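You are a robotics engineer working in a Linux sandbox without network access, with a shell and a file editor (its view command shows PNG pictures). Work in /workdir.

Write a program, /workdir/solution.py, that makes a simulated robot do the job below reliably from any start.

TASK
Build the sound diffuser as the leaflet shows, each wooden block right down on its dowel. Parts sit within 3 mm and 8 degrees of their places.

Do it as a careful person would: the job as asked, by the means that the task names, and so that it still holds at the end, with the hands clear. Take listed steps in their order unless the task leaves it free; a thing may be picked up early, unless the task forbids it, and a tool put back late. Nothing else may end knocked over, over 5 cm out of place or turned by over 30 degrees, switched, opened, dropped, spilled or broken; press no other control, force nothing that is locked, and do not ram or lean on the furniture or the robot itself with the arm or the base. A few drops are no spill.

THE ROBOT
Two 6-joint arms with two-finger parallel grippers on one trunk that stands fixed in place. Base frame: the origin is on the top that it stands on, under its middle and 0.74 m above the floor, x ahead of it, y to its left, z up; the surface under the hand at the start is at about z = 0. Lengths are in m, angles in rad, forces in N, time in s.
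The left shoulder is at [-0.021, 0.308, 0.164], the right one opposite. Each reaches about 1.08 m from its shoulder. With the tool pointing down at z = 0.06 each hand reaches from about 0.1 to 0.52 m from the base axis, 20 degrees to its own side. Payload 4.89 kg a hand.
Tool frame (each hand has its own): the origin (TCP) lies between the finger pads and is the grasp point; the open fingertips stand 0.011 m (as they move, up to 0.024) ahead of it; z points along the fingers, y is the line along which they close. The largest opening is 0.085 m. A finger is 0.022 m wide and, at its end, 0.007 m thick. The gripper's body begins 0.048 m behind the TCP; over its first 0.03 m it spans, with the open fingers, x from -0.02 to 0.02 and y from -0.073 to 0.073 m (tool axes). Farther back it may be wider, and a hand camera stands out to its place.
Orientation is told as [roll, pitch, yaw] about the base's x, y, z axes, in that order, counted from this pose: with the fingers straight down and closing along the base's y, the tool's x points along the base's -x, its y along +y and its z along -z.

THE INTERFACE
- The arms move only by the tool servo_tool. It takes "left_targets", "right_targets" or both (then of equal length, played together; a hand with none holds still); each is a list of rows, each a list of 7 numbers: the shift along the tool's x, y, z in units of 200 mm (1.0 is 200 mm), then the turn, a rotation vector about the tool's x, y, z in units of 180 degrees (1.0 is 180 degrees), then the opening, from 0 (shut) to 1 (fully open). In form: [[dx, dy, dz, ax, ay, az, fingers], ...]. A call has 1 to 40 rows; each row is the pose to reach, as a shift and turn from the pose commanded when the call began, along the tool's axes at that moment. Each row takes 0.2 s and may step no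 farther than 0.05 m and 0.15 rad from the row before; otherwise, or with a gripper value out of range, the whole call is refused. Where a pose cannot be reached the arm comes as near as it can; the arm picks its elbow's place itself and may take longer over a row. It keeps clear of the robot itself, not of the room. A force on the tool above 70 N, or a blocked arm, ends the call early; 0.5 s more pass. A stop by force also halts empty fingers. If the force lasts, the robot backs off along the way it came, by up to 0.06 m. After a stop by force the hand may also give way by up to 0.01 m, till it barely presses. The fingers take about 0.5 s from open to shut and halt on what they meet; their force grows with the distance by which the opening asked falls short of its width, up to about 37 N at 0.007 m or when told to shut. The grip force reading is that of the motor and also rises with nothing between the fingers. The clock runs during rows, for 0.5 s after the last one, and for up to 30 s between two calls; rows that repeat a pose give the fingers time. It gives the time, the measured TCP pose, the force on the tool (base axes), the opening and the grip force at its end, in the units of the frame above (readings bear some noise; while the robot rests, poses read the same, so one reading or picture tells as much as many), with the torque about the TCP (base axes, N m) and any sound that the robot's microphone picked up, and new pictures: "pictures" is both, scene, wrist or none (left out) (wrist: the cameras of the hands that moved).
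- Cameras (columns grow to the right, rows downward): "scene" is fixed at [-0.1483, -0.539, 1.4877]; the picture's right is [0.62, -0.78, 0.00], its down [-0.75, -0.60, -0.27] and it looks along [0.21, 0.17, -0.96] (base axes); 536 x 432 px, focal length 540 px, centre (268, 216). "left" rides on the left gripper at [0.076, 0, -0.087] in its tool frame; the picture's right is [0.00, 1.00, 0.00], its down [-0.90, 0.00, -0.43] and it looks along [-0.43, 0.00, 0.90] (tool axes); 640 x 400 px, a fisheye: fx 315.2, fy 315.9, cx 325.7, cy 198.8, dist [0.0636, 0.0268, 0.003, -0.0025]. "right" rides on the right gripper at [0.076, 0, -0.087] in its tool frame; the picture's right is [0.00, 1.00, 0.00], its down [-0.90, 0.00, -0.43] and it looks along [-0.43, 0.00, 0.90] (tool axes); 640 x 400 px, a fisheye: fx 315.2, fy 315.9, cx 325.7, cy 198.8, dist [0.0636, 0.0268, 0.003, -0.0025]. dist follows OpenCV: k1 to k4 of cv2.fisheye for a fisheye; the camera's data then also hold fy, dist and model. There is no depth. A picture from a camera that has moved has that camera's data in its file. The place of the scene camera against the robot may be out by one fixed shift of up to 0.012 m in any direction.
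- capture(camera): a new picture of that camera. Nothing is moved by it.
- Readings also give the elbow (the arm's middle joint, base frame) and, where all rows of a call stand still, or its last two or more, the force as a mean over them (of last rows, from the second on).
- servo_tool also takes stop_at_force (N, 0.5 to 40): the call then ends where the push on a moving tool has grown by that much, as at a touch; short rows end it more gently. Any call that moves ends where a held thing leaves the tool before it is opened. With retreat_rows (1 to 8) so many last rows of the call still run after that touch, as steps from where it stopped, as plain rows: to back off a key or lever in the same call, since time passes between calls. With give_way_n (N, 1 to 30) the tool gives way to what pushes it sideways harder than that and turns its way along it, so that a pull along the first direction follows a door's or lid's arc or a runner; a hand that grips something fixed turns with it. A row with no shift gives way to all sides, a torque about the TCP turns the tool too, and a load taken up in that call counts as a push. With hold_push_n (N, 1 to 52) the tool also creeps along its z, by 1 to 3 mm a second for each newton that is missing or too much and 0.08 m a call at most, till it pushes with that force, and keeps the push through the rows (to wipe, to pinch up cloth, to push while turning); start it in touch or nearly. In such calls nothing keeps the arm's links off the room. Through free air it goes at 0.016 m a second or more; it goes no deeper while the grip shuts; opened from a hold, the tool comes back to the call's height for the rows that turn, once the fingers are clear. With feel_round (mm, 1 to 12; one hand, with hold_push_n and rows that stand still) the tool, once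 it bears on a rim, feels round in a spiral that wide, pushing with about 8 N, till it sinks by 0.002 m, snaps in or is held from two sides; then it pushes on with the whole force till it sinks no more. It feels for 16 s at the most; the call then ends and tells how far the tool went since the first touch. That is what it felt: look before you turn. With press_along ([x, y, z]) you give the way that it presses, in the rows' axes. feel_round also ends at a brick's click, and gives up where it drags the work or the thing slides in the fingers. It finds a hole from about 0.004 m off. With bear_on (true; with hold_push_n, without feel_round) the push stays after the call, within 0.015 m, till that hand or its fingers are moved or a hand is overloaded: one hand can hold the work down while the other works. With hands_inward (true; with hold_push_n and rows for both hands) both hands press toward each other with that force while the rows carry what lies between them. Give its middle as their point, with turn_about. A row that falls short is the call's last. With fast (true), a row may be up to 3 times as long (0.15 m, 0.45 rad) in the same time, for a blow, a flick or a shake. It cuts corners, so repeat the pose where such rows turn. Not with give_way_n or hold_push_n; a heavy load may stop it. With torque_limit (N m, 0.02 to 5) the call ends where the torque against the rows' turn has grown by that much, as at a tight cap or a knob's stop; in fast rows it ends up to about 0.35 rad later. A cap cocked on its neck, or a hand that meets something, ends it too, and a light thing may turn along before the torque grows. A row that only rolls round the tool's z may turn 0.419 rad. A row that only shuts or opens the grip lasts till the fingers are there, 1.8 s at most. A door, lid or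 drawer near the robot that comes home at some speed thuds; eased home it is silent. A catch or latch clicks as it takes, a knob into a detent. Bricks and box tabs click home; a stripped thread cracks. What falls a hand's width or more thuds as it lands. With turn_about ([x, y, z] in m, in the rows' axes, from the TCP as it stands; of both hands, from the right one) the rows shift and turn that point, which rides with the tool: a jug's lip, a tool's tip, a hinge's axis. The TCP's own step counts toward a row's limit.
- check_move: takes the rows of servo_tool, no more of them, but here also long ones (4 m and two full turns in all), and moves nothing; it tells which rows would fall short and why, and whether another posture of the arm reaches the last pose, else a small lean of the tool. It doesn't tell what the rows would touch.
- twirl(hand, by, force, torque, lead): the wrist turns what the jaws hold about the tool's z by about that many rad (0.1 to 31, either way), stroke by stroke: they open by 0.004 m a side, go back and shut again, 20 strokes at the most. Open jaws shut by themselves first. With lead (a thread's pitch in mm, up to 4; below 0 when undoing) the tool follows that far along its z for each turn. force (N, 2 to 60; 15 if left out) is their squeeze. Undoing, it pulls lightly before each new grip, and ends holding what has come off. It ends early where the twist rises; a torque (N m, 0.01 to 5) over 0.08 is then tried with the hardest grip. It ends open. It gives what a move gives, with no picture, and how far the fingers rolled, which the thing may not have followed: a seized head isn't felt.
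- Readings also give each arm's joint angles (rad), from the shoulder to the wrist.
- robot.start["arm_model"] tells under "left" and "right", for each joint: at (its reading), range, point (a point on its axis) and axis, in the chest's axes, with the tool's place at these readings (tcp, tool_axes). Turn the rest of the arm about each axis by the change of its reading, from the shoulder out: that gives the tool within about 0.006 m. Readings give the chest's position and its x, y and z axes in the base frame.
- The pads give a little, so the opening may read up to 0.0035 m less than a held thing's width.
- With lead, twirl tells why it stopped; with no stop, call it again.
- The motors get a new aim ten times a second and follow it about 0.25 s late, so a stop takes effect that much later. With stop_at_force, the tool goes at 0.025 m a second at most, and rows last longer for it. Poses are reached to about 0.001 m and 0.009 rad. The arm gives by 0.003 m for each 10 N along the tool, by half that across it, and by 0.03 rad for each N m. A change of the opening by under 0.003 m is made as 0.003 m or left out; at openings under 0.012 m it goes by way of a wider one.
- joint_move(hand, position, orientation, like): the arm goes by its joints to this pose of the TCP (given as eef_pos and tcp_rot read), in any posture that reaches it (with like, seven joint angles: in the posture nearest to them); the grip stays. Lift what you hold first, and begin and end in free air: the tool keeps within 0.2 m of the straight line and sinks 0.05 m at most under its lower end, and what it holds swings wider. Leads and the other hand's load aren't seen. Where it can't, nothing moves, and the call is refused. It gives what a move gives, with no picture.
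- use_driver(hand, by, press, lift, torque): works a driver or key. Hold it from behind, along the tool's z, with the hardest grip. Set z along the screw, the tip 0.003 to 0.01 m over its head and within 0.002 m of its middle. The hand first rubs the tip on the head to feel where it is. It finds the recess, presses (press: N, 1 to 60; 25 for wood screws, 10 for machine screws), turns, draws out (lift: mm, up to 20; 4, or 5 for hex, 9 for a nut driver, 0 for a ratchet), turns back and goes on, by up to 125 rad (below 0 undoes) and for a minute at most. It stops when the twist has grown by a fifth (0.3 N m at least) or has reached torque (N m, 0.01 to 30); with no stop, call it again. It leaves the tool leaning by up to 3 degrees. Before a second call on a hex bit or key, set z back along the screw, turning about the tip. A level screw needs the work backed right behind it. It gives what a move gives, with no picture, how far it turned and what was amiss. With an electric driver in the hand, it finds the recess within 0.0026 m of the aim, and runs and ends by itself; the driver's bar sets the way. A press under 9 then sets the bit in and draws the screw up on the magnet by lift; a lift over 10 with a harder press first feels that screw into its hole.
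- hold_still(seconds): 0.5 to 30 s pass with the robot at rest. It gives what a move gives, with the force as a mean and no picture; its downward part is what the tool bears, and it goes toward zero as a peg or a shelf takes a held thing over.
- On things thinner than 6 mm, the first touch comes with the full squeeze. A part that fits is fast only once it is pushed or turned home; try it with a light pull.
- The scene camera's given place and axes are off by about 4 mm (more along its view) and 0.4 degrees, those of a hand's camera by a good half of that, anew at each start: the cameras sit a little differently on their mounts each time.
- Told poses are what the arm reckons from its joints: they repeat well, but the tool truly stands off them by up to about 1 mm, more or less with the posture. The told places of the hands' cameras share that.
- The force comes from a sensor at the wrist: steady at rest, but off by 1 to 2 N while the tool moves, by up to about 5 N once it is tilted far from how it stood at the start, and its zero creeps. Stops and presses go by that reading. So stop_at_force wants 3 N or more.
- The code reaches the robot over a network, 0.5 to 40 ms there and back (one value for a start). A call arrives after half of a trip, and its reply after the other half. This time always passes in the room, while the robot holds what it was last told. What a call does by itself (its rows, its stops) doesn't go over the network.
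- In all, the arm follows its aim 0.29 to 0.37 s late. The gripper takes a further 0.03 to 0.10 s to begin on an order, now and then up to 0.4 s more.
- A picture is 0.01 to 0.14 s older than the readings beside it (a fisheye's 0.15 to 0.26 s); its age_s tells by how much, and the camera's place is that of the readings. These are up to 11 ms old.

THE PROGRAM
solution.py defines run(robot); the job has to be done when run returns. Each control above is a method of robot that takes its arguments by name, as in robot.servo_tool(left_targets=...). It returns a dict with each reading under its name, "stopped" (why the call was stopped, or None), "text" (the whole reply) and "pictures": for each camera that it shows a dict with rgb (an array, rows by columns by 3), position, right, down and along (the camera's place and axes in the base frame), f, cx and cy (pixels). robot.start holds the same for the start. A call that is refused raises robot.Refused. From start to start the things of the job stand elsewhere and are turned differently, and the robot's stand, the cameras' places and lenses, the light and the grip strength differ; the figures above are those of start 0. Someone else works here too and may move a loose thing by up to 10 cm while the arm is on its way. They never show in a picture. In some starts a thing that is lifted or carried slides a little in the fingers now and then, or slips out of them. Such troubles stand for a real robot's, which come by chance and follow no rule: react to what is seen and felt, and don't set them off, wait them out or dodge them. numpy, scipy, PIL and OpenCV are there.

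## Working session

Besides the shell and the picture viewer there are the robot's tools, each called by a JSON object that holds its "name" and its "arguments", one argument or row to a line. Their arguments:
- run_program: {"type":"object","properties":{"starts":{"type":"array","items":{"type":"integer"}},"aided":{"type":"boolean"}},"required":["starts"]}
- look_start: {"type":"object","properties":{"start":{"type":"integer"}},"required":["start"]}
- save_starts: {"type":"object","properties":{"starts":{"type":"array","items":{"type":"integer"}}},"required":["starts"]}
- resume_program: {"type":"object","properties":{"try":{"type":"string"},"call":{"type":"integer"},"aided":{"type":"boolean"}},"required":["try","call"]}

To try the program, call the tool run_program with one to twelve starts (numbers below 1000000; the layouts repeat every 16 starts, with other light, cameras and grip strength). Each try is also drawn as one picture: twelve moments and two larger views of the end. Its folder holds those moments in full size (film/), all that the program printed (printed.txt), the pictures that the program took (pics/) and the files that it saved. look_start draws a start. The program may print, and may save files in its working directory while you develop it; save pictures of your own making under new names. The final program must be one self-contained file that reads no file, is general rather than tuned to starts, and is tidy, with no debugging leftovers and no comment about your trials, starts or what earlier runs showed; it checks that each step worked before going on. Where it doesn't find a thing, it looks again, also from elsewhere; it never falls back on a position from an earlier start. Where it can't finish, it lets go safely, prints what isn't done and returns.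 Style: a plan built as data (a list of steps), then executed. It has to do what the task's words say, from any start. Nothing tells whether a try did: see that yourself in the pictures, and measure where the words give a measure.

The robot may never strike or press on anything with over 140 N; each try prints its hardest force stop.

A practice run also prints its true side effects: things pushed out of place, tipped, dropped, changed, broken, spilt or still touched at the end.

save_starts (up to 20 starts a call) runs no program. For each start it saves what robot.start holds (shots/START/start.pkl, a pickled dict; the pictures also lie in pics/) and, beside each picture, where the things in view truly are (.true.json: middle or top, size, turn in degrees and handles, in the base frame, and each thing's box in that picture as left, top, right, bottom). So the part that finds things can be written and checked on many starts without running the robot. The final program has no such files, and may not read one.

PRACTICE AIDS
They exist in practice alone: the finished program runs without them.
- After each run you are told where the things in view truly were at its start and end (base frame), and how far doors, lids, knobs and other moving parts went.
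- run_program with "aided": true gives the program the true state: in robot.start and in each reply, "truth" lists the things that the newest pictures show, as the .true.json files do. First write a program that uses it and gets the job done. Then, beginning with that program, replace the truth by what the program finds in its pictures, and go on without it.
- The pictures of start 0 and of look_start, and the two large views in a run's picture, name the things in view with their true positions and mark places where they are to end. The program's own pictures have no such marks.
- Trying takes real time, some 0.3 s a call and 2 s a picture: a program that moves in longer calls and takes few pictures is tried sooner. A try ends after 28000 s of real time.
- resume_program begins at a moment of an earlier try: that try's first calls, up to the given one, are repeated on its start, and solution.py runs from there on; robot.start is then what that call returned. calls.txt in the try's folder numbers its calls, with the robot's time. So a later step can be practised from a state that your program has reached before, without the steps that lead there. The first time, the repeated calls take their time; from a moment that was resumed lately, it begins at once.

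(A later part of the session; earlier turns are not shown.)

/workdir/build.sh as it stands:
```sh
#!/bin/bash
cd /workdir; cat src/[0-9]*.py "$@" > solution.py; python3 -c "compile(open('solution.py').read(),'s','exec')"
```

```bash
cd /workdir; cat s2a s2b | cut -c1-220; cat sim2.py
```

```text
0 L0 ok  m m m m m c c c c c p p SHOVED(r0.141) BOARDr(26 -15 r0.163) p w> w> p w> p w w w w w t 1798561560
2 L2 ok  BOARDl(30 0 r0.170) m m SHOVED(r0.124) BOARDr(30 0 r0.153) BOARDr(11 19 r0.168) m p> BACK m> m p/> p> m c BACK c/> c c c c p p p p p w w w w w t 1798561663
4 L4 ok  m m m m SHOVED(r0.263) mL c c c c c p p p/ p p w w w w w t 1798561730
6 L6 ok  m m m mL m c SHOVED(r0.282) c c c c/ p p p p p w w w w w t 1798561812
8 L8 ok  m m m m m c SHOVED(r0.225) BACK c> c c c c p p p p p w w w w w t 1798561876
10 L10 ok  BOARDr(26 -15 r0.179) m m m c> m m c c c c SHOVED(r0.135) BOARDr(26 -15 r0.165) c> c p p p p w> p> w> w> p w w w w w t 1798561958
12 L12 ok  BOARDl(26 15 r0.163) m m m m p> m> BACK m> m c c/ c c c p p p p w> w> w> p w w w SHOVED(r0.194) w w t 1798562066
1 L1 ok  m m m m BACK c/> m> m c c c SHOVED(r0.355) c cL p p p p p w w w w w t 1798561579
3 L3 ok  BOARDr(30 0 r0.180) m m m m/ DRAGm5 m c c c c c p p p p BACK w> w> w> p w w SHOVED(r0.161) w w w t 1798561650
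5 L5 ok  m m m m m c c/ SHOVED(r0.141) BOARDr(26 15 r0.169) c c c p p p p BACK w> w> w> p w w w w w t 1798561721
7 L7 ok  m m m m m c c BACK c/> c c c p SHOVED(r0.187) p p p w> p w w w w> w w t 1798561810
9 L9 ok  m/ m mL mL m> m SHOVED(r0.157) c c c BOARDr(30 0 r0.184) c c p p p p p w w w w w t 1798561886
11 L11 ok  m m m m c> p> m c c c SHOVED(r0.221) c c p p p p p w w w w w t 1798561962
13 L13 ok  m m m m SHOVED(r0.135) BOARDr(26 15 r0.164) m c c c c c p BACK p> p p w> w> p w> p w w w w w t 1798562036
exec(open('dev.py').read())
W=pickle.load(open('worlds.pkl','rb'));STATE=[]
BASES=[rod_box(np.array([.06,y,0]),np.array([.06,y,.1]),.075) for y in(-.42,.42)]+[rod_box(*x) for x in TRUNK]
def put(a,T):
    q=a.joints_for(T);a.aim=a.tcp=T;a.angles=q+2*np.pi*np.round((a.angles-q)/(2*np.pi))
def run_way(a,way):
    for T in way: put(a,T)
def land(P,r,w,c0,spread,turns):
    bench=P.bench
    while True:
        c=c0+r.normal(size=2)*spread;spread+=.002
        q=resting(w,*c,r.uniform(-3.14,3.14),r.choice(turns)*np.pi/2)
        if -.03<c[0]<.56 and box_gaps(q[None],block_half(w)[None],bench.things()+BASES)[0]>0 and min(a.link_gaps(a.joints()[None],[Box(q,block_half(w))])[0] for a in P.arms)>0: break
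    bench.blocks.append(Block(w,q));return '(%s%s %.2f %.2f)'%(w[0],'^~ '[round(q[2,2])+1].strip(),*c)
def roll(P,r,w,c0):
    bench=P.bench
    while True:
        a=r.uniform(0,6.28);d=.095*np.exp(r.normal()*.5);yaw=r.uniform(-3.14,3.14);turn=r.choice([0,1,1,1,1,1,1,2])*np.pi/2;gap=.015*r.random()**2
        for dd in np.arange(d,0,-.002):
            c=c0+dd*np.array([np.cos(a),np.sin(a)]);q=resting(w,*c,yaw,turn)
            behind=hidden(np.array([*c0,.02]),np.array([[*c,.02]]),bench.leaflet.solids)[0]
            if -.07<c[0]<.6 and not behind and box_gaps(q[None],block_half(w)[None],bench.things()+BASES)[0]>gap and min(x.link_gaps(x.joints()[None],[Box(q,block_half(w))])[0] for x in P.arms)>0:
                bench.blocks.append(Block(w,q));return '(%s%s %.2f %.2f)'%(w[0],'^~ '[round(q[2,2])+1].strip(),*c)
def settle_on(bench,r,w,c):
    """crude physics: sink a block from above"""
    floor=[box(bench.board,(-.1135,-.0925,0),(.1135,.0925,FLOOR))]+[box(bench.board,(s*.1075,-.0925,0),(s*.1135,.0925,.025)) for s in(-1,1)]+[box(bench.board,(-.1135,s*.0865,0),(.1135,s*.0925,.025)) for s in(-1,1)]
    obs=floor+bench.things()[1:]+bench.dowels()+[BENCH_TOP]+BASES;h=np.tile(block_half(w),(60,1))
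    q=pose((*c,.2),Rotation.random(random_state=r.integers(1<<30)).as_rotvec())
    for k in range(160):
        s=.006*(.3+.7*r.random())*(1 if k<110 else .25)
        Q=np.tile(q,(60,1,1));Q[:,:3,3]+=r.normal(size=(60,3))*s*[.4,.4,.6]*r.random((60,1))-[0,0,s*.3];Q[:,:3,:3]=Rotation.from_rotvec(r.normal(size=(60,3))*s*15*r.random((60,1))).as_matrix()@q[:3,:3]
        z=np.where(box_gaps(Q,h,obs)>-.0005,Q[:,2,3]+.3*length(Q[:,:2,3]-q[:2,3]),9)
        if z.min()<q[2,3]: q=Q[z.argmin()]
    q=settled(q,w);bench.blocks.append(Block(w,q));return '(%s@ %.2f %.2f %.3f z%.2f)'%(w[0],*q[:3,3],q[2,2])
def setup(seed,r):
    board,leaf,pattern,blocks=W[seed%16]
    board=board@pose((*r.normal(size=2)*.001,0),(0,0,r.normal()*.005))
    bench=Bench();bench.board=board;bench.leaflet=mkleaf(leaf,pattern);bench.blocks=[Block(w,p@pose((*r.normal(size=2)*.001,0),(0,0,r.normal()*.02))) for w,p in blocks]
    bench.extent=[board[:2,3]]+[p[:2,3] for w,p in blocks]
    return planner_for(bench)
def save(P,name):
    b=P.bench;pickle.dump((b.board,tuple(b.leaflet.solids[1]),b.leaflet.pattern,b.built,[(x.wood,x.pose) for x in b.blocks],b.extent,[(a.angles,a.resting) for a in P.arms],P.refused),open(name,'wb'))
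def load(name):
    b=Bench();b.board,leaf,pat,b.built,bl,b.extent,arms,ref=pickle.load(open(name,'rb'));b.leaflet=mkleaf(leaf,pat);b.blocks=[Block(*x) for x in bl]
    P=planner_for(b)
    for a,(q,rs) in zip(P.arms,arms): a.angles=q;a.aim=a.tcp=a.posture(q)[0];a.resting=rs
    return P
def play(P,r,slip=0,someone=-1,until=20,board_drops=.25,snap=None,noise=0,board_moved=-1):
    bench,arms=P.bench,P.arms;out=[];t=time.time()
    for count in range(len(bench.built)+1,until+1):
        if snap: save(P,snap%(count-1))
        for _ in range(30):
            if len(bench.built)>=count: break
            wood=first(w for w in HEIGHT if bench.free_cells(w));cell=P.next_cell(wood)
            lo,hi=bench.span(.03);bench.strays=[x for x in bench.blocks if not lo<x.pose[1,3]<hi];m=P.next_move(wood,cell)
            if not m and P.refused: P.refused.clear();m=P.next_move(wood,P.next_cell(wood))
            if m and m.cell: cell=m.cell
            if not m: out.append("FAIL %s %s"%(wood,cell));return False,out
            o=P.other(m.arm)
            if not o.resting:
                way=P.route(o,P.rest_joints(o))
                if not way: out.append('NOREST');return False,out
                run_way(o,way);o.resting=True
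                if abs(o.angles[0]-REST[0])>.01: out.append('[%s rest %.1f]'%(o.side[0],o.angles[0]))
                continue
            if m.block is None:
                a=m.arm;a.load=None;a.opening=.064;T=hover(m.start@m.grasp);way=P.route(a,a.joints_for(T))
                if not way: out.append('NRB');P.refused.append((a.side,T));continue
                a.resting=False;run_way(a,way);put(a,hover(m.end@m.grasp));bench.board=m.end
                out.append('BOARD%s(%.0f %.0f r%.3f)'%(a.side[0],*(m.end-m.start)[:2,3]*1e3,min(P.base_distances((m.end@cell_pose(c,0))[:3,3]) for c in CELLS)));continue
            a=m.arm;g=m.grasp;a.load=None;a.opening=openings(m.block.wood,g);s0=P.slant(m,m.start)
            way=P.route(a,a.joints_for(hover(m.start@g,s0)))
            if not way: out.append('NR1'+a.side[0]);P.refused.append((a.side,m.start@g));continue
            a.resting=False;run_way(a,way);someone-=1
            if m.block.cell: out.append('UNBUILD');bench.loosen(m.block)
            if someone==0 and m.block.standing: bench.blocks.remove(m.block);out.append('MOVED'+land(P,r,m.block.wood,m.block.pose[:2,3],.05,[0]));continue
            if m.dragged and m.end[0,3]<min(m.start[0,3],0)-.002: out.append('EDGE');return False,out
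            if m.dragged: put(a,hover(m.end@g,P.slant(m,m.end)));m.block.pose=m.end;out.append('DRAG%s%.0f'%(m.block.wood[0],1e2*apart(m.start,m.end)));continue
            bench.blocks.remove(m.block);a.load=Block(m.block.wood,np.linalg.inv(g))
            way=P.route(a,a.joints_for(hover(m.end@g,0 if m.cell else P.slant(m,m.end))))
            if not way: out.append('NR2'+a.side[0]);P.refused.append((a.side,hover(m.end@g,0 if m.cell else P.slant(m,m.end))))
            elif noise and r.random()<.02: run_way(a,way);way=None;out.append('BACK')
            for k in range(4*(not way)):
                m=P.put_away(m) or m._replace(end=m.start,cell=None);T=hover(m.end@g,P.slant(m,m.end));way=P.route(a,a.joints_for(T))
                if way: break
                P.refused.append((a.side,T));out.append('NR3')
            if not way: out.append('STUCK');return False,out
            a.load=None
            if r.random()<slip:
                if m.cell and r.random()<board_drops: run_way(a,way);out.append('SLIP'+settle_on(bench,r,m.block.wood,m.end[:2,3]+r.normal(size=2)*.03));continue
                run_way(a,way[:0 if r.random()<.5 else r.integers(len(way))]);out.append('SLIP'+land(P,r,m.block.wood,a.aim[:2,3],.055,[0,1,1,1,1,2]));continue
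            run_way(a,way)
            out.append('%s%s%s%s'%(m.block.wood[0],'L' if a.side=='left' else '','/' if s0 else '','' if m.cell else '>'+'^~ '[round(m.end[2,2])+1].strip()))
            if noise:
                bench.board=bench.board@pose((*r.normal(size=2)*.0007,0),(0,0,r.normal()*.004));m=m._replace(end=pose((*r.normal(size=2)*.001,0))@m.end)
            if m.cell and len(bench.built)==board_moved:
                for k in range(99):
                    t=r.uniform(0,6.28);B=pose(r.uniform(.04,.1)*np.array([np.cos(t),np.sin(t),0]))@bench.board@pose(turn=(0,0,r.normal()*.15))
                    if tool_gaps(B[None],board_solids({}),bench.leaflet.solids+[x.solid for x in bench.blocks]+BASES)[0]>.005 and min(x.link_gaps(x.joints()[None],moved(B,board_solids(bench.built)))[0] for x in arms)>0:
                        bench.board=B;out.append('SHOVED(r%.3f)'%min(P.base_distances((B@cell_pose(c,0))[:3,3]) for c in CELLS));break
            if m.cell: bench.built[cell]=wood
            else: bench.blocks.append(Block(m.block.wood,m.end))
        else: out.append('LOOP');return False,out
    for a in arms:
        if not a.resting and until==20:
            way=P.route(a,P.rest_joints(a))
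            if not way: out.append('NOREST end');return False,out
            run_way(a,way);a.resting=True
    out.append('t %.0f'%(time.time()-t));return True,out
if __name__=='__main__':
    mode=sys.argv[1]
    for s in eval(sys.argv[2]):
        r=np.random.default_rng(s if isinstance(s,int) else 0);pre=''
        if mode=='nominal': P=setup(s,r);ok,out=play(P,r,snap='snaps/%d_%%d.pkl'%s)
        if mode=='slips': P=setup(s,r);ok,out=play(P,r,.07,r.integers(25),noise=1)
        if mode=='shove': P=setup(s,r);ok,out=play(P,r,noise=1,board_moved=r.integers(18))
        if mode=='resume': P=load('fails/%s.pkl'%s);ok,out=play(P,r,until=len(P.bench.built)+1)
        if mode in('board','bench','roll'):
            k=r.integers(20);P=load('snaps/%d_%d.pkl'%(s%16,k));b=P.bench;wood=first(w for w in HEIGHT if b.free_cells(w));cell=P.next_cell(wood)
            x=r.choice([x for x in b.blocks if x.wood==wood]);b.blocks.remove(x);c=(b.board@seat(cell,wood))[:2,3]
            pre=settle_on(b,r,wood,c+r.normal(size=2)*.03) if mode=='board' else roll(P,r,wood,x.pose[:2,3]+(c-x.pose[:2,3])*r.random()*(r.random()<.4)) if mode=='roll' else land(P,r,wood,x.pose[:2,3]+(c-x.pose[:2,3])*r.random()**3,.055,[1,1,1,1,2])
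            save(P,'/tmp/cur%d.pkl'%(s%2));x=b.blocks[-1];ok,out=play(P,r,until=k+1)
            if ok and x in b.blocks and not x.standing: ok=False;out.append('LEFT')
            if not ok: P=load('/tmp/cur%d.pkl'%(s%2))
        if not ok and mode!='resume': save(P,'fails/%s%d.pkl'%(mode,s))
        print(s,'L%d'%(s%16) if isinstance(s,int) else '','ok' if ok else 'BAD',pre,' '.join(out),flush=True)
```

```bash
cd /workdir; ls keep fails; cat plot.py | head -40; python3 plot.py slips16 slips21 slips51
```

```text
fails:
020_start53.pkl
020_start56.pkl
24.pkl
28.pkl
29.pkl
37.pkl
40.pkl
55.pkl
71.pkl
83.pkl
90.pkl
91.pkl
board10.pkl
board15.pkl
board26.pkl
board67.pkl
board75.pkl
board85.pkl
board93.pkl
board99.pkl
r108.pkl
roll23.pkl
roll63.pkl
slips0.pkl
slips16.pkl
slips21.pkl
slips26.pkl
slips4.pkl
slips51.pkl

keep:
roll23.pkl
roll63.pkl
slips0.pkl
slips16.pkl
slips21.pkl
slips26.pkl
slips4.pkl
slips51.pkl
src=open('sim2.py').read();exec(src[:src.rindex("if __name__")])
COL=dict(maple=(240,220,160),cherry=(220,140,70),padauk=(200,60,50),walnut=(110,80,70))
def plot(P,title='',S=600):
    b=P.bench;im=Image.new('RGB',(520,400),'white');d=ImageDraw.Draw(im);y0=b.board[1,3]
    uv=lambda p:(260-(p[1]-y0+.1)*S,370-p[0]*S)
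    def hull(B,col,out='black'):
        pts=np.array([uv(out_of(B.pose,np.array(s)*B.half)) for s in product((-1,1),repeat=3)],np.float32);d.polygon([tuple(p[0]) for p in cv2.convexHull(pts)],fill=col,outline=out)
    hull(b.leaflet.solids[1],(230,230,255));hull(b.fixed({})[0],(170,170,170))
    for c,r in (((.06,-.42),.075),((.06,.42),.075),((0,0),.05)): u,v=uv(c);d.ellipse((u-r*S,v-r*S,u+r*S,v+r*S),fill=(120,160,220))
    for c,w in b.built.items(): hull(Box(b.board@seat(c,w),block_half(w)),COL[w])
    for x in sorted(b.blocks,key=lambda x:x.pose[2,3]):
        hull(x.solid,COL[x.wood],'black' if x.standing else 'lime')
        if not x.standing: u,v=uv(out_of(x.pose,UP*x.solid.half[2]));d.ellipse((u-2,v-2,u+2,v+2),fill='lime')
    d.text((4,4),title,fill='black');return im
if __name__=='__main__': sheet([plot(load('fails/%s.pkl'%n),n) for n in sys.argv[1:]],3)
```

View /workdir/v/a.png

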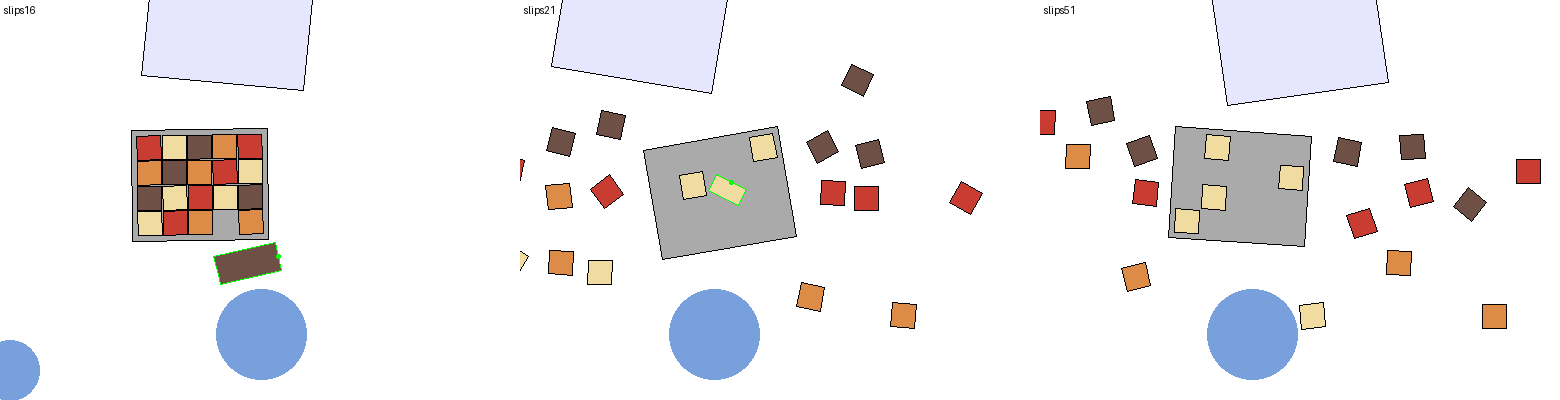

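```bash
cd /workdir; sleep 120; cat s2a s2b | grep -c ok; grep BAD s2a s2b | cut -c1-200; pkill -f sim2.py; ./build.sh; python3 unused.py; wc -l solution.py; rm -rf /tmp/src_r028; cp -r src /tmp/src_r028
```

```text
17
once: ['run', 'numpy']
attrs never read set()
120 0
125 0
130 0
135 0
140 0
2125 solution.py
```

{"name": "run_program", "arguments": {
  "starts": [116,117,118,119,120,121,122,123,124,125,126,127]
}}

```text
start 116: the program ran to its end; ended at 1127 s after 431 calls; force stops 0; side effects: none; picture: runs/028_start116/film.png
truly, at the start (base frame, m): dowel board middle [0.32, -0.325, 0.016], turned -82.0 degrees; padauk block middle [0.335, -0.792, 0.04], turned 118.0 degrees; maple block middle [0.053, -0.677, 0.015], turned 130.0 degrees; walnut block middle [0.408, -0.665, 0.053], turned -149.0 degrees; cherry block middle [0.226, -0.762, 0.028], turned 81.0 degrees; padauk block middle [0.341, -0.596, 0.04], turned -86.0 degrees; cherry block middle [0.152, -0.592, 0.028], turned -116.0 degrees; walnut block middle [0.487, -0.572, 0.053], turned -78.0 degrees; cherry block middle [0.344, 0.12, 0.028], turned -97.0 degrees; padauk block middle [0.252, -0.493, 0.04], turned -81.0 degrees; maple block middle [0.249, -0.561, 0.015], turned -108.0 degrees; walnut block middle [0.418, -0.497, 0.053], turned -107.0 degrees; maple block middle [0.199, 0.104, 0.015], turned -28.0 degrees; padauk block middle [0.329, 0.036, 0.04], turned -93.0 degrees; maple block middle [0.191, -0.018, 0.015], turned -118.0 degrees; walnut block middle [0.39, -0.028, 0.053], turned -63.0 degrees
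truly, at the end (base frame, m): dowel board middle [0.32, -0.325, 0.016], turned -83.0 degrees; padauk block middle [0.38, -0.233, 0.058], turned 97.0 degrees; maple block middle [0.385, -0.275, 0.033], turned 97.0 degrees; walnut block middle [0.391, -0.316, 0.071], turned -83.0 degrees; cherry block middle [0.396, -0.358, 0.046], turned 97.0 degrees; padauk block middle [0.401, -0.399, 0.058], turned -173.0 degrees; cherry block middle [0.338, -0.238, 0.046], turned 7.0 degrees; walnut block middle [0.344, -0.28, 0.071], turned -83.0 degrees; cherry block middle [0.349, -0.321, 0.046], turned 97.0 degrees; padauk block middle [0.354, -0.363, 0.058], turned 97.0 degrees; maple block middle [0.359, -0.405, 0.033], turned 95.0 degrees; walnut block middle [0.297, -0.243, 0.071], turned 97.0 degrees; maple block middle [0.302, -0.285, 0.033], turned -173.0 degrees; padauk block middle [0.307, -0.327, 0.058], turned -83.0 degrees; maple block middle [0.313, -0.369, 0.033], turned 97.0 degrees; walnut block middle [0.318, -0.41, 0.071], turned 7.0 degrees
the cherry block cannot be taken as planned; trying anew
The diffuser is built.

start 117: the program ran to its end; ended at 2076 s after 722 calls; force stops 0; side effects: none; picture: runs/028_start117/film.png
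truly, at the start (base frame, m): dowel board middle [0.305, -0.428, 0.016], turned 101.0 degrees; padauk block middle [0.289, -0.837, 0.04], turned -122.0 degrees; maple block middle [0.194, -0.713, 0.015], turned -123.0 degrees; walnut block middle [0.482, -0.657, 0.053], turned -116.0 degrees; cherry block middle [0.091, -0.737, 0.028], turned 87.0 degrees; padauk block middle [0.287, -0.674, 0.04], turned -92.0 degrees; cherry block middle [0.123, -0.583, 0.028], turned -99.0 degrees; walnut block middle [0.361, -0.68, 0.053], turned -76.0 degrees; cherry block middle [0.325, 0.031, 0.028], turned -161.0 degrees; padauk block middle [0.296, -0.618, 0.04], turned -91.0 degrees; maple block middle [0.214, -0.603, 0.015], turned -82.0 degrees; walnut block middle [0.371, -0.601, 0.053], turned -61.0 degrees; maple block middle [0.087, -0.092, 0.015], turned 19.0 degrees; padauk block middle [0.336, -0.08, 0.04], turned -105.0 degrees; maple block middle [0.182, -0.082, 0.015], turned -124.0 degrees; walnut block middle [0.383, -0.164, 0.053], turned -110.0 degrees
truly, at the end (base frame, m): dowel board middle [0.3, -0.426, 0.016], turned 100.0 degrees; padauk block middle [0.361, -0.458, 0.058], turned 10.0 degrees; maple block middle [0.369, -0.5, 0.033], turned 100.0 degrees; walnut block middle [0.299, -0.341, 0.071], turned -170.0 degrees; cherry block middle [0.355, -0.417, 0.046], turned 10.0 degrees; padauk block middle [0.265, -0.39, 0.058], turned 100.0 degrees; cherry block middle [0.341, -0.334, 0.046], turned -80.0 degrees; walnut block middle [0.23, -0.438, 0.071], turned -80.0 degrees; cherry block middle [0.286, -0.514, 0.046], turned -170.0 degrees; padauk block middle [0.216, -0.355, 0.058], turned 10.0 degrees; maple block middle [0.306, -0.383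, 0.033], turned -80.0 degrees; walnut block middle [0.327, -0.507, 0.071], turned 10.0 degrees; maple block middle [0.32, -0.465, 0.033], turned 10.0 degrees; padauk block middle [0.313, -0.424, 0.058], turned 9.0 degrees; maple block middle [0.237, -0.479, 0.033], turned 10.0 degrees; walnut block middle [0.279, -0.472, 0.071], turned -172.0 degrees
the maple block slipped from the fingers; trying anew
the maple block cannot be taken as planned; trying anew
the cherry block slipped from the fingers; trying anew
the walnut block slipped from the fingers; trying anew
the walnut block slipped from the fingers; trying anew
The diffuser is built.

start 118: the program ran to its end; ended at 1252 s after 468 calls; force stops 0; side effects: none; picture: runs/028_start118/film.png
truly, at the start (base frame, m): dowel board middle [0.254, -0.064, 0.016], turned -86.0 degrees; padauk block middle [0.319, -0.436, 0.04], turned -22.0 degrees; maple block middle [0.199, -0.431, 0.015], turned -79.0 degrees; walnut block middle [0.426, -0.422, 0.053], turned -109.0 degrees; cherry block middle [0.283, -0.548, 0.028], turned -23.0 degrees; padauk block middle [0.37, -0.349, 0.04], turned -172.0 degrees; cherry block middle [0.152, -0.326, 0.028], turned -64.0 degrees; walnut block middle [0.464, -0.325, 0.053], turned -113.0 degrees; cherry block middle [0.307, 0.352, 0.028], turned -72.0 degrees; padauk block middle [0.289, -0.276, 0.04], turned -147.0 degrees; maple block middle [0.165, -0.251, 0.015], turned -99.0 degrees; walnut block middle [0.373, -0.228, 0.053], turned -92.0 degrees; maple block middle [0.113, 0.275, 0.015], turned -73.0 degrees; padauk block middle [0.368, 0.198, 0.04], turned -116.0 degrees; maple block middle [0.267, 0.27, 0.015], turned 163.0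 degrees; walnut block middle [0.436, 0.217, 0.053], turned -81.0 degrees
truly, at the end (base frame, m): dowel board middle [0.253, -0.064, 0.016], turned -87.0 degrees; padauk block middle [0.32, 0.024, 0.058], turned -87.0 degrees; maple block middle [0.287, -0.147, 0.033], turned 93.0 degrees; walnut block middle [0.28, -0.021, 0.071], turned 93.0 degrees; cherry block middle [0.278, 0.021, 0.046], turned -176.0 degrees; padauk block middle [0.196, -0.025, 0.058], turned 92.0 degrees; cherry block middle [0.203, -0.151, 0.046], turned -87.0 degrees; walnut block middle [0.236, 0.019, 0.071], turned 93.0 degrees; cherry block middle [0.282, -0.063, 0.046], turned 93.0 degrees; padauk block middle [0.24, -0.065, 0.058], turned -177.0 degrees; maple block middle [0.322, -0.019, 0.033], turned -87.0 degrees; walnut block middle [0.244, -0.149, 0.071], turned -177.0 degrees; maple block middle [0.243, -0.107, 0.033], turned 93.0 degrees; padauk block middle [0.328, -0.145, 0.058], turned -85.0 degrees; maple block middle [0.238, -0.023, 0.033], turned 3.0 degrees; walnut block middle [0.324, -0.061, 0.071], turned -87.0 degrees
a pose is out of the right arm's reach; trying anew
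a pose is out of the right arm's reach; trying anew
The diffuser is built.

start 119: the program ran to its end; ended at 1397 s after 504 calls; force stops 0; side effects: none; picture: runs/028_start119/film.png
truly, at the start (base frame, m): dowel board middle [0.3, -0.198, 0.016], turned -87.0 degrees; padauk block middle [0.389, -0.65, 0.04], turned 163.0 degrees; maple block middle [0.377, -0.568, 0.015], turned -51.0 degrees; walnut block middle [0.445, -0.49, 0.053], turned -80.0 degrees; cherry block middle [0.218, -0.667, 0.028], turned -4.0 degrees; padauk block middle [0.317, -0.451, 0.04], turned 165.0 degrees; cherry block middle [0.201, -0.485, 0.028], turned -124.0 degrees; walnut block middle [0.471, -0.384, 0.053], turned -104.0 degrees; cherry block middle [0.339, 0.176, 0.028], turned 43.0 degrees; padauk block middle [0.32, -0.36, 0.04], turned 58.0 degrees; maple block middle [0.205, -0.371, 0.015], turned -65.0 degrees; walnut block middle [0.389, -0.409, 0.053], turned -92.0 degrees; maple block middle [0.113, 0.176, 0.015], turned 100.0 degrees; padauk block middle [0.441, 0.164, 0.04], turned 99.0 degrees; maple block middle [0.222, 0.134, 0.015], turned 114.0 degrees; walnut block middle [0.379, 0.041, 0.053], turned -75.0 degrees
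truly, at the end (base frame, m): dowel board middle [0.299, -0.199, 0.016], turned -88.0 degrees; padauk block middle [0.367, -0.112, 0.058], turned 92.0 degrees; maple block middle [0.368, -0.155, 0.033], turned -178.0 degrees; walnut block middle [0.37, -0.196, 0.071], turned -88.0 degrees; cherry block middle [0.325, -0.114, 0.046], turned 3.0 degrees; padauk block middle [0.33, -0.24, 0.058], turned 2.0 degrees; cherry block middle [0.328, -0.198, 0.046], turned 93.0 degrees; walnut block middle [0.289, -0.284, 0.071], turned 92.0 degrees; cherry block middle [0.372, -0.238, 0.046], turned -87.0 degrees; padauk block middle [0.286, -0.2, 0.058], turned -88.0 degrees; maple block middle [0.288, -0.242, 0.033], turned 3.0 degrees; walnut block middle [0.327, -0.156, 0.071], turned -178.0 degrees; maple block middle [0.241, -0.118, 0.033], turned -87.0 degrees; padauk block middle [0.373, -0.281, 0.058], turned -178.0 degrees; maple block middle [0.284, -0.158, 0.033], turned 3.0 degrees; walnut block middle [0.283, -0.116, 0.071], turned 92.0 degrees
the maple block cannot be taken as planned; trying anew
the maple block slipped from the fingers; trying anew
the cherry block slipped from the fingers; trying anew
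the cherry block cannot be taken as planned; trying anew
the cherry block slipped from the fingers; trying anew
The diffuser is built.

start 120: the program ran to its end; ended at 1385 s after 524 calls; force stops 0; side effects: none; picture: runs/028_start120/film.png
truly, at the start (base frame, m): dowel board middle [0.297, -0.42, 0.016], turned -90.0 degrees; padauk block middle [0.378, -0.809, 0.04], turned -110.0 degrees; maple block middle [0.208, -0.845, 0.015], turned -26.0 degrees; walnut block middle [0.297, -0.756, 0.053], turned -164.0 degrees; cherry block middle [0.112, -0.82, 0.028], turned 141.0 degrees; padauk block middle [0.299, -0.677, 0.04], turned -90.0 degrees; cherry block middle [0.23, -0.725, 0.028], turned -80.0 degrees; walnut block middle [0.458, -0.65, 0.053], turned -85.0 degrees; cherry block middle [0.298, -0.036, 0.028], turned 171.0 degrees; padauk block middle [0.297, -0.605, 0.04], turned -88.0 degrees; maple block middle [0.149, -0.583, 0.015], turned -98.0 degrees; walnut block middle [0.362, -0.597, 0.053], turned -101.0 degrees; maple block middle [0.133, -0.073, 0.015], turned -109.0 degrees; padauk block middle [0.47, -0.066, 0.04], turned 83.0 degrees; maple block middle [0.259, -0.168, 0.015], turned -88.0 degrees; walnut block middle [0.405, -0.149, 0.053], turned -94.0 degrees
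truly, at the end (base frame, m): dowel board middle [0.299, -0.418, 0.016], turned -91.0 degrees; padauk block middle [0.371, -0.335, 0.058], turned 90.0 degrees; maple block middle [0.371, -0.377, 0.033], turned 89.0 degrees; walnut block middle [0.286, -0.502, 0.071], turned 0.0 degrees; cherry block middle [0.37, -0.461, 0.046], turned 90.0 degrees; padauk block middle [0.37, -0.503, 0.058], turned 89.0 degrees; cherry block middle [0.329, -0.419, 0.046], turned -90.0 degrees; walnut block middle [0.37, -0.419, 0.071], turned 0.0 degrees; cherry block middle [0.33, -0.334, 0.046], turned 90.0 degrees; padauk block middle [0.328, -0.46, 0.058], turned 179.0 degrees; maple block middle [0.328, -0.503, 0.033], turned 89.0 degrees; walnut block middle [0.288, -0.334, 0.071], turned 89.0 degrees; maple block middle [0.287, -0.376, 0.033], turned -1.0 degrees; padauk block middle [0.286, -0.418, 0.058], turned 0.0 degrees; maple block middle [0.286, -0.46, 0.033], turned 0.0 degrees; walnut block middle [0.329, -0.376, 0.071], turned 90.0 degrees
the cherry block slipped from the fingers; trying anew
the walnut block slipped from the fingers; trying anew
the walnut block slipped from the fingers; trying anew
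The diffuser is built.

start 121: the program ran to its end; ended at 1414 s after 511 calls; force stops 0; side effects: none; picture: runs/028_start121/film.png
truly, at the start (base frame, m): dowel board middle [0.312, -0.323, 0.016], turned -88.0 degrees; padauk block middle [0.284, -0.691, 0.04], turned -109.0 degrees; maple block middle [0.07, -0.613, 0.015], turned 113.0 degrees; walnut block middle [0.361, -0.654, 0.053], turned -66.0 degrees; cherry block middle [0.209, -0.757, 0.028], turned 152.0 degrees; padauk block middle [0.314, -0.572, 0.04], turned 66.0 degrees; cherry block middle [0.163, -0.603, 0.028], turned -119.0 degrees; walnut block middle [0.399, -0.584, 0.053], turned -95.0 degrees; cherry block middle [0.301, 0.122, 0.028], turned -116.0 degrees; padauk block middle [0.29, -0.485, 0.04], turned -101.0 degrees; maple block middle [0.16, -0.507, 0.015], turned -107.0 degrees; walnut block middle [0.394, -0.492, 0.053], turned -77.0 degrees; maple block middle [0.102, 0.075, 0.015], turned -111.0 degrees; padauk block middle [0.373, 0.056, 0.04], turned -145.0 degrees; maple block middle [0.113, -0.003, 0.015], turned -97.0 degrees; walnut block middle [0.383, -0.065, 0.053], turned -107.0 degrees
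truly, at the end (base frame, m): dowel board middle [0.311, -0.316, 0.016], turned -90.0 degrees; padauk block middle [0.382, -0.232, 0.058], turned 91.0 degrees; maple block middle [0.382, -0.274, 0.033], turned -178.0 degrees; walnut block middle [0.382, -0.316, 0.071], turned -90.0 degrees; cherry block middle [0.339, -0.232, 0.046], turned 0.0 degrees; padauk block middle [0.383, -0.399, 0.058], turned -180.0 degrees; cherry block middle [0.382, -0.358, 0.046], turned 90.0 degrees; walnut block middle [0.34, -0.274, 0.071], turned -179.0 degrees; cherry block middle [0.341, -0.316, 0.046], turned -180.0 degrees; padauk block middle [0.34, -0.358, 0.058], turned 90.0 degrees; maple block middle [0.256, -0.232, 0.033], turned -179.0 degrees; walnut block middle [0.298, -0.232, 0.071], turned -90.0 degrees; maple block middle [0.298, -0.274, 0.033], turned -90.0 degrees; padauk block middle [0.298, -0.316, 0.058], turned -179.0 degrees; maple block middle [0.298, -0.358, 0.033], turned 1.0 degrees; walnut block middle [0.299, -0.4, 0.071], turned 90.0 degrees
the maple block cannot be taken as planned; trying anew
the cherry block cannot be taken as planned; trying anew
the cherry block cannot be taken as planned; trying anew
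the cherry block cannot be taken as planned; trying anew
The diffuser is built.

start 122: the program ran to its end; ended at 2137 s after 719 calls; force stops 0; side effects: none; picture: runs/028_start122/film.png
truly, at the start (base frame, m): dowel board middle [0.286, -0.512, 0.016], turned -7.0 degrees; padauk block middle [0.293, -0.958, 0.04], turned 124.0 degrees; maple block middle [0.284, -0.878, 0.015], turned -63.0 degrees; walnut block middle [0.42, -0.854, 0.053], turned -70.0 degrees; cherry block middle [0.056, -0.931, 0.028], turned -55.0 degrees; padauk block middle [0.298, -0.785, 0.04], turned -67.0 degrees; cherry block middle [0.102, -0.767, 0.028], turned -125.0 degrees; walnut block middle [0.377, -0.772, 0.053], turned -89.0 degrees; cherry block middle [0.338, -0.172, 0.028], turned 134.0 degrees; padauk block middle [0.279, -0.709, 0.04], turned -118.0 degrees; maple block middle [0.149, -0.683, 0.015], turned 107.0 degrees; walnut block middle [0.387, -0.687, 0.053], turned -94.0 degrees; maple block middle [0.157, -0.161, 0.015], turned -116.0 degrees; padauk block middle [0.461, -0.174, 0.04], turned -51.0 degrees; maple block middle [0.127, -0.26, 0.015], turned -85.0 degrees; walnut block middle [0.376, -0.249, 0.053], turned -105.0 degrees
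truly, at the end (base frame, m): dowel board middle [0.311, -0.526, 0.016], turned -8.0 degrees; padauk block middle [0.404, -0.467, 0.058], turned 83.0 degrees; maple block middle [0.351, -0.545, 0.033], turned 173.0 degrees; walnut block middle [0.32, -0.456, 0.071], turned -7.0 degrees; cherry block middle [0.387, -0.592, 0.046], turned -7.0 degrees; padauk block middle [0.357, -0.504, 0.058], turned -97.0 degrees; cherry block middle [0.362, -0.462, 0.046], turned 173.0 degrees; walnut block middle [0.226, -0.528, 0.071], turned 83.0 degrees; cherry block middle [0.315, -0.498, 0.046], turned -7.0 degrees; padauk block middle [0.31, -0.54, 0.058], turned -97.0 degrees; maple block middle [0.398, -0.509, 0.033], turned 82.0 degrees; walnut block middle [0.345, -0.587, 0.071], turned 173.0 degrees; maple block middle [0.268, -0.534, 0.033], turned 173.0 degrees; padauk block middle [0.262, -0.576, 0.058], turned -97.0 degrees; maple block middle [0.221, -0.57, 0.033], turned 83.0 degrees; walnut block middle [0.393, -0.551, 0.071], turned -97.0 degrees
the cherry block slipped from the fingers; trying anew
the cherry block slipped from the fingers; trying anew
the cherry block cannot be taken as planned; trying anew
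the cherry block slipped from the fingers; trying anew
The diffuser is built.

start 123: the program ran to its end; ended at 1668 s after 572 calls; force stops 0; side effects: none; picture: runs/028_start123/film.png
truly, at the start (base frame, m): dowel board middle [0.294, -0.325, 0.016], turned 22.0 degrees; padauk block middle [0.321, -0.744, 0.04], turned 58.0 degrees; maple block middle [0.233, -0.667, 0.015], turned -158.0 degrees; walnut block middle [0.35, -0.671, 0.053], turned -120.0 degrees; cherry block middle [0.109, -0.639, 0.028], turned -96.0 degrees; padauk block middle [0.292, -0.594, 0.04], turned -63.0 degrees; cherry block middle [0.186, -0.597, 0.028], turned -88.0 degrees; walnut block middle [0.379, -0.591, 0.053], turned 2.0 degrees; cherry block middle [0.284, 0.029, 0.028], turned -5.0 degrees; padauk block middle [0.299, -0.521, 0.04], turned -52.0 degrees; maple block middle [0.196, -0.525, 0.015], turned -119.0 degrees; walnut block middle [0.373, -0.505, 0.053], turned -73.0 degrees; maple block middle [0.281, 0.134, 0.015], turned -122.0 degrees; padauk block middle [0.348, 0.041, 0.04], turned 20.0 degrees; maple block middle [0.254, -0.038, 0.015], turned -110.0 degrees; walnut block middle [0.466, -0.077, 0.053], turned -68.0 degrees
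truly, at the end (base frame, m): dowel board middle [0.293, -0.326, 0.016], turned 22.0 degrees; padauk block middle [0.345, -0.228, 0.058], turned -159.0 degrees; maple block middle [0.361, -0.267, 0.033], turned 112.0 degrees; walnut block middle [0.376, -0.307, 0.071], turned -68.0 degrees; cherry block middle [0.392, -0.345, 0.046], turned -158.0 degrees; padauk block middle [0.321, -0.283, 0.058], turned -68.0 degrees; cherry block middle [0.306, -0.244, 0.046], turned -159.0 degrees; walnut block middle [0.22, -0.368, 0.071], turned -68.0 degrees; cherry block middle [0.283, -0.298, 0.046], turned -68.0 degrees; padauk block middle [0.275, -0.392, 0.058], turned 112.0 degrees; maple block middle [0.259, -0.353, 0.033], turned -68.0 degrees; walnut block middle [0.243, -0.314, 0.071], turned 22.0 degrees; maple block middle [0.337, -0.322, 0.033], turned -158.0 degrees; padauk block middle [0.298, -0.338, 0.058], turned 112.0 degrees; maple block middle [0.228, -0.275, 0.033], turned 22.0 degrees; walnut block middle [0.267, -0.259, 0.071], turned -68.0 degrees
the cherry block cannot be taken as planned; trying anew
The diffuser is built.

start 124: the program ran to its end; ended at 1783 s after 686 calls; force stops 0; side effects: none; picture: runs/028_start124/film.png
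truly, at the start (base frame, m): dowel board middle [0.195, -0.218, 0.016], turned 105.0 degrees; padauk block middle [0.336, -0.679, 0.04], turned 30.0 degrees; maple block middle [0.216, -0.572, 0.015], turned -59.0 degrees; walnut block middle [0.434, -0.541, 0.053], turned -101.0 degrees; cherry block middle [0.114, -0.699, 0.028], turned 175.0 degrees; padauk block middle [0.3, -0.518, 0.04], turned -58.0 degrees; cherry block middle [0.218, -0.484, 0.028], turned 56.0 degrees; walnut block middle [0.444, -0.481, 0.053], turned -89.0 degrees; cherry block middle [0.394, 0.1, 0.028], turned -70.0 degrees; padauk block middle [0.371, -0.33, 0.04], turned -102.0 degrees; maple block middle [0.297, -0.447, 0.015], turned -91.0 degrees; walnut block middle [0.386, -0.409, 0.053], turned 2.0 degrees; maple block middle [0.142, 0.172, 0.015], turned -79.0 degrees; padauk block middle [0.309, 0.104, 0.04], turned 71.0 degrees; maple block middle [0.153, -0.011, 0.015], turned -104.0 degrees; walnut block middle [0.394, 0.01, 0.053], turned -106.0 degrees
truly, at the end (base frame, m): dowel board middle [0.221, -0.203, 0.016], turned 104.0 degrees; padauk block middle [0.233, -0.2, 0.058], turned 104.0 degrees; maple block middle [0.172, -0.129, 0.033], turned -75.0 degrees; walnut block middle [0.213, -0.119, 0.071], turned -76.0 degrees; cherry block middle [0.253, -0.108, 0.046], turned -166.0 degrees; padauk block middle [0.131, -0.14, 0.058], turned 14.0 degrees; cherry block middle [0.274, -0.19, 0.046], turned -166.0 degrees; walnut block middle [0.203, -0.252, 0.071], turned 14.0 degrees; cherry block middle [0.214, -0.292, 0.046], turned -75.0 degrees; padauk block middle [0.173, -0.302, 0.058], turned 104.0 degrees; maple block middle [0.162, -0.262, 0.033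], turned -75.0 degrees; walnut block middle [0.263, -0.149, 0.071], turned 105.0 degrees; maple block middle [0.223, -0.16, 0.033], turned -76.0 degrees; padauk block middle [0.182, -0.17, 0.058], turned 104.0 degrees; maple block middle [0.244, -0.24, 0.033], turned -166.0 degrees; walnut block middle [0.255, -0.281, 0.071], turned 104.0 degrees
the cherry block cannot be taken as planned; trying anew
the padauk block slipped from the fingers; trying anew
the walnut block slipped from the fingers; trying anew
The diffuser is built.

start 125: the program ran to its end; ended at 1242 s after 455 calls; force stops 0; side effects: none; picture: runs/028_start125/film.png
truly, at the start (base frame, m): dowel board middle [0.318, -0.399, 0.016], turned -90.0 degrees; padauk block middle [0.415, -0.781, 0.04], turned 37.0 degrees; maple block middle [0.13, -0.684, 0.015], turned 83.0 degrees; walnut block middle [0.493, -0.701, 0.053], turned -80.0 degrees; cherry block middle [0.197, -0.882, 0.028], turned -94.0 degrees; padauk block middle [0.339, -0.715, 0.04], turned -72.0 degrees; cherry block middle [0.22, -0.673, 0.028], turned -96.0 degrees; walnut block middle [0.421, -0.694, 0.053], turned -96.0 degrees; cherry block middle [0.357, 0.01, 0.028], turned -21.0 degrees; padauk block middle [0.292, -0.603, 0.04], turned -148.0 degrees; maple block middle [0.153, -0.563, 0.015], turned -98.0 degrees; walnut block middle [0.382, -0.57, 0.053], turned -88.0 degrees; maple block middle [0.107, -0.099, 0.015], turned -127.0 degrees; padauk block middle [0.379, -0.088, 0.04], turned -104.0 degrees; maple block middle [0.214, -0.053, 0.015], turned -115.0 degrees; walnut block middle [0.391, -0.155, 0.053], turned -99.0 degrees
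truly, at the end (base frame, m): dowel board middle [0.318, -0.4, 0.016], turned -90.0 degrees; padauk block middle [0.389, -0.316, 0.058], turned 90.0 degrees; maple block middle [0.389, -0.358, 0.033], turned 180.0 degrees; walnut block middle [0.347, -0.357, 0.071], turned -90.0 degrees; cherry block middle [0.389, -0.441, 0.046], turned -91.0 degrees; padauk block middle [0.389, -0.483, 0.058], turned -180.0 degrees; cherry block middle [0.347, -0.399, 0.046], turned -180.0 degrees; walnut block middle [0.305, -0.315, 0.071], turned 0.0 degrees; cherry block middle [0.347, -0.316, 0.046], turned -180.0 degrees; padauk block middle [0.347, -0.441, 0.058], turned 90.0 degrees; maple block middle [0.305, -0.357, 0.033], turned 0.0 degrees; walnut block middle [0.389, -0.399, 0.071], turned -180.0 degrees; maple block middle [0.347, -0.484, 0.033], turned 90.0 degrees; padauk block middle [0.305, -0.399, 0.058], turned -180.0 degrees; maple block middle [0.305, -0.441, 0.033], turned -90.0 degrees; walnut block middle [0.305, -0.484, 0.071], turned -179.0 degrees
the maple block cannot be taken as planned; trying anew
The diffuser is built.

start 126: the program ran to its end; ended at 1172 s after 427 calls; force stops 0; side effects: none; picture: runs/028_start126/film.png
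truly, at the start (base frame, m): dowel board middle [0.288, -0.041, 0.016], turned -94.0 degrees; padauk block middle [0.342, -0.44, 0.04], turned -65.0 degrees; maple block middle [0.162, -0.266, 0.015], turned -81.0 degrees; walnut block middle [0.46, -0.33, 0.053], turned -84.0 degrees; cherry block middle [0.261, -0.456, 0.028], turned -23.0 degrees; padauk block middle [0.353, -0.316, 0.04], turned -81.0 degrees; cherry block middle [0.227, -0.274, 0.028], turned -92.0 degrees; walnut block middle [0.462, -0.201, 0.053], turned -74.0 degrees; cherry block middle [0.339, 0.4, 0.028], turned -72.0 degrees; padauk block middle [0.279, -0.21, 0.04], turned -91.0 degrees; maple block middle [0.221, -0.205, 0.015], turned -98.0 degrees; walnut block middle [0.356, -0.247, 0.053], turned -90.0 degrees; maple block middle [0.15, 0.279, 0.015], turned -54.0 degrees; padauk block middle [0.38, 0.33, 0.04], turned -88.0 degrees; maple block middle [0.273, 0.321, 0.015], turned -22.0 degrees; walnut block middle [0.385, 0.257, 0.053], turned -63.0 degrees
truly, at the end (base frame, m): dowel board middle [0.294, -0.039, 0.016], turned -93.0 degrees; padauk block middle [0.369, 0.042, 0.058], turned -93.0 degrees; maple block middle [0.284, 0.004, 0.033], turned -3.0 degrees; walnut block middle [0.325, 0.001, 0.071], turned -3.0 degrees; cherry block middle [0.235, -0.12, 0.046], turned 87.0 degrees; padauk block middle [0.281, -0.038, 0.058], turned 177.0 degrees; cherry block middle [0.239, -0.036, 0.046], turned -93.0 degrees; walnut block middle [0.237, -0.078, 0.071], turned 177.0 degrees; cherry block middle [0.323, -0.04, 0.046], turned 87.0 degrees; padauk block middle [0.361, -0.126, 0.058], turned 177.0 degrees; maple block middle [0.319, -0.124, 0.033], turned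 87.0 degrees; walnut block middle [0.277, -0.122, 0.071], turned 177.0 degrees; maple block middle [0.244, 0.048, 0.033], turned 176.0 degrees; padauk block middle [0.241, 0.006, 0.058], turned -93.0 degrees; maple block middle [0.279, -0.08, 0.033], turned 177.0 degrees; walnut block middle [0.365, -0.042, 0.071], turned 177.0 degrees
The diffuser is built.

start 127: the program ran to its end; ended at 1309 s after 488 calls; force stops 0; side effects: none; picture: runs/028_start127/film.png
truly, at the start (base frame, m): dowel board middle [0.297, -0.42, 0.016], turned -90.0 degrees; padauk block middle [0.348, -0.878, 0.04], turned -123.0 degrees; maple block middle [0.213, -0.77, 0.015], turned 81.0 degrees; walnut block middle [0.385, -0.768, 0.053], turned -125.0 degrees; cherry block middle [0.249, -0.849, 0.028], turned -33.0 degrees; padauk block middle [0.292, -0.642, 0.04], turned -64.0 degrees; cherry block middle [0.116, -0.607, 0.028], turned -108.0 degrees; walnut block middle [0.363, -0.69, 0.053], turned -81.0 degrees; cherry block middle [0.386, -0.051, 0.028], turned 29.0 degrees; padauk block middle [0.287, -0.57, 0.04], turned 0.0 degrees; maple block middle [0.217, -0.603, 0.015], turned 50.0 degrees; walnut block middle [0.4, -0.575, 0.053], turned 172.0 degrees; maple block middle [0.102, -0.065, 0.015], turned -90.0 degrees; padauk block middle [0.295, -0.049, 0.04], turned 65.0 degrees; maple block middle [0.217, -0.152, 0.015], turned -113.0 degrees; walnut block middle [0.428, -0.13, 0.053], turned -68.0 degrees
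truly, at the end (base frame, m): dowel board middle [0.299, -0.418, 0.016], turned -90.0 degrees; padauk block middle [0.37, -0.335, 0.058], turned 180.0 degrees; maple block middle [0.37, -0.377, 0.033], turned -90.0 degrees; walnut block middle [0.37, -0.418, 0.071], turned 90.0 degrees; cherry block middle [0.371, -0.46, 0.046], turned -90.0 degrees; padauk block middle [0.37, -0.502, 0.058], turned 90.0 degrees; cherry block middle [0.329, -0.419, 0.046], turned 0.0 degrees; walnut block middle [0.328, -0.376, 0.071], turned -90.0 degrees; cherry block middle [0.329, -0.334, 0.046], turned -90.0 degrees; padauk block middle [0.286, -0.418, 0.058], turned -90.0 degrees; maple block middle [0.244, -0.334, 0.033], turned 90.0 degrees; walnut block middle [0.245, -0.46, 0.071], turned -90.0 degrees; maple block middle [0.286, -0.377, 0.033], turned 0.0 degrees; padauk block middle [0.329, -0.46, 0.058], turned -90.0 degrees; maple block middle [0.328, -0.502, 0.033], turned -179.0 degrees; walnut block middle [0.287, -0.502, 0.071], turned 90.0 degrees
The diffuser is built.
```

```bash
cd /workdir; cp solution.py keep/solution_r028.py; ls runs/028_start116 runs/028_start116/film; ls runs/028_start116/pics | tail -5; grep -l "truly" -r runs/028_start116 | head
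```

```text
runs/028_start116:
calls.txt
film
film.png
pics
printed.txt
solution.py

runs/028_start116/film:
00_0s.png
01_36s.png
02_89s.png
03_125s.png
04_170s.png
05_255s.png
06_335s.png
07_479s.png
08_609s.png
09_758s.png
10_1053s.png
11_1127s.png
473_right.png
476_right.json
476_right.png
479_right.json
479_right.png
runs/028_start116/solution.py
```

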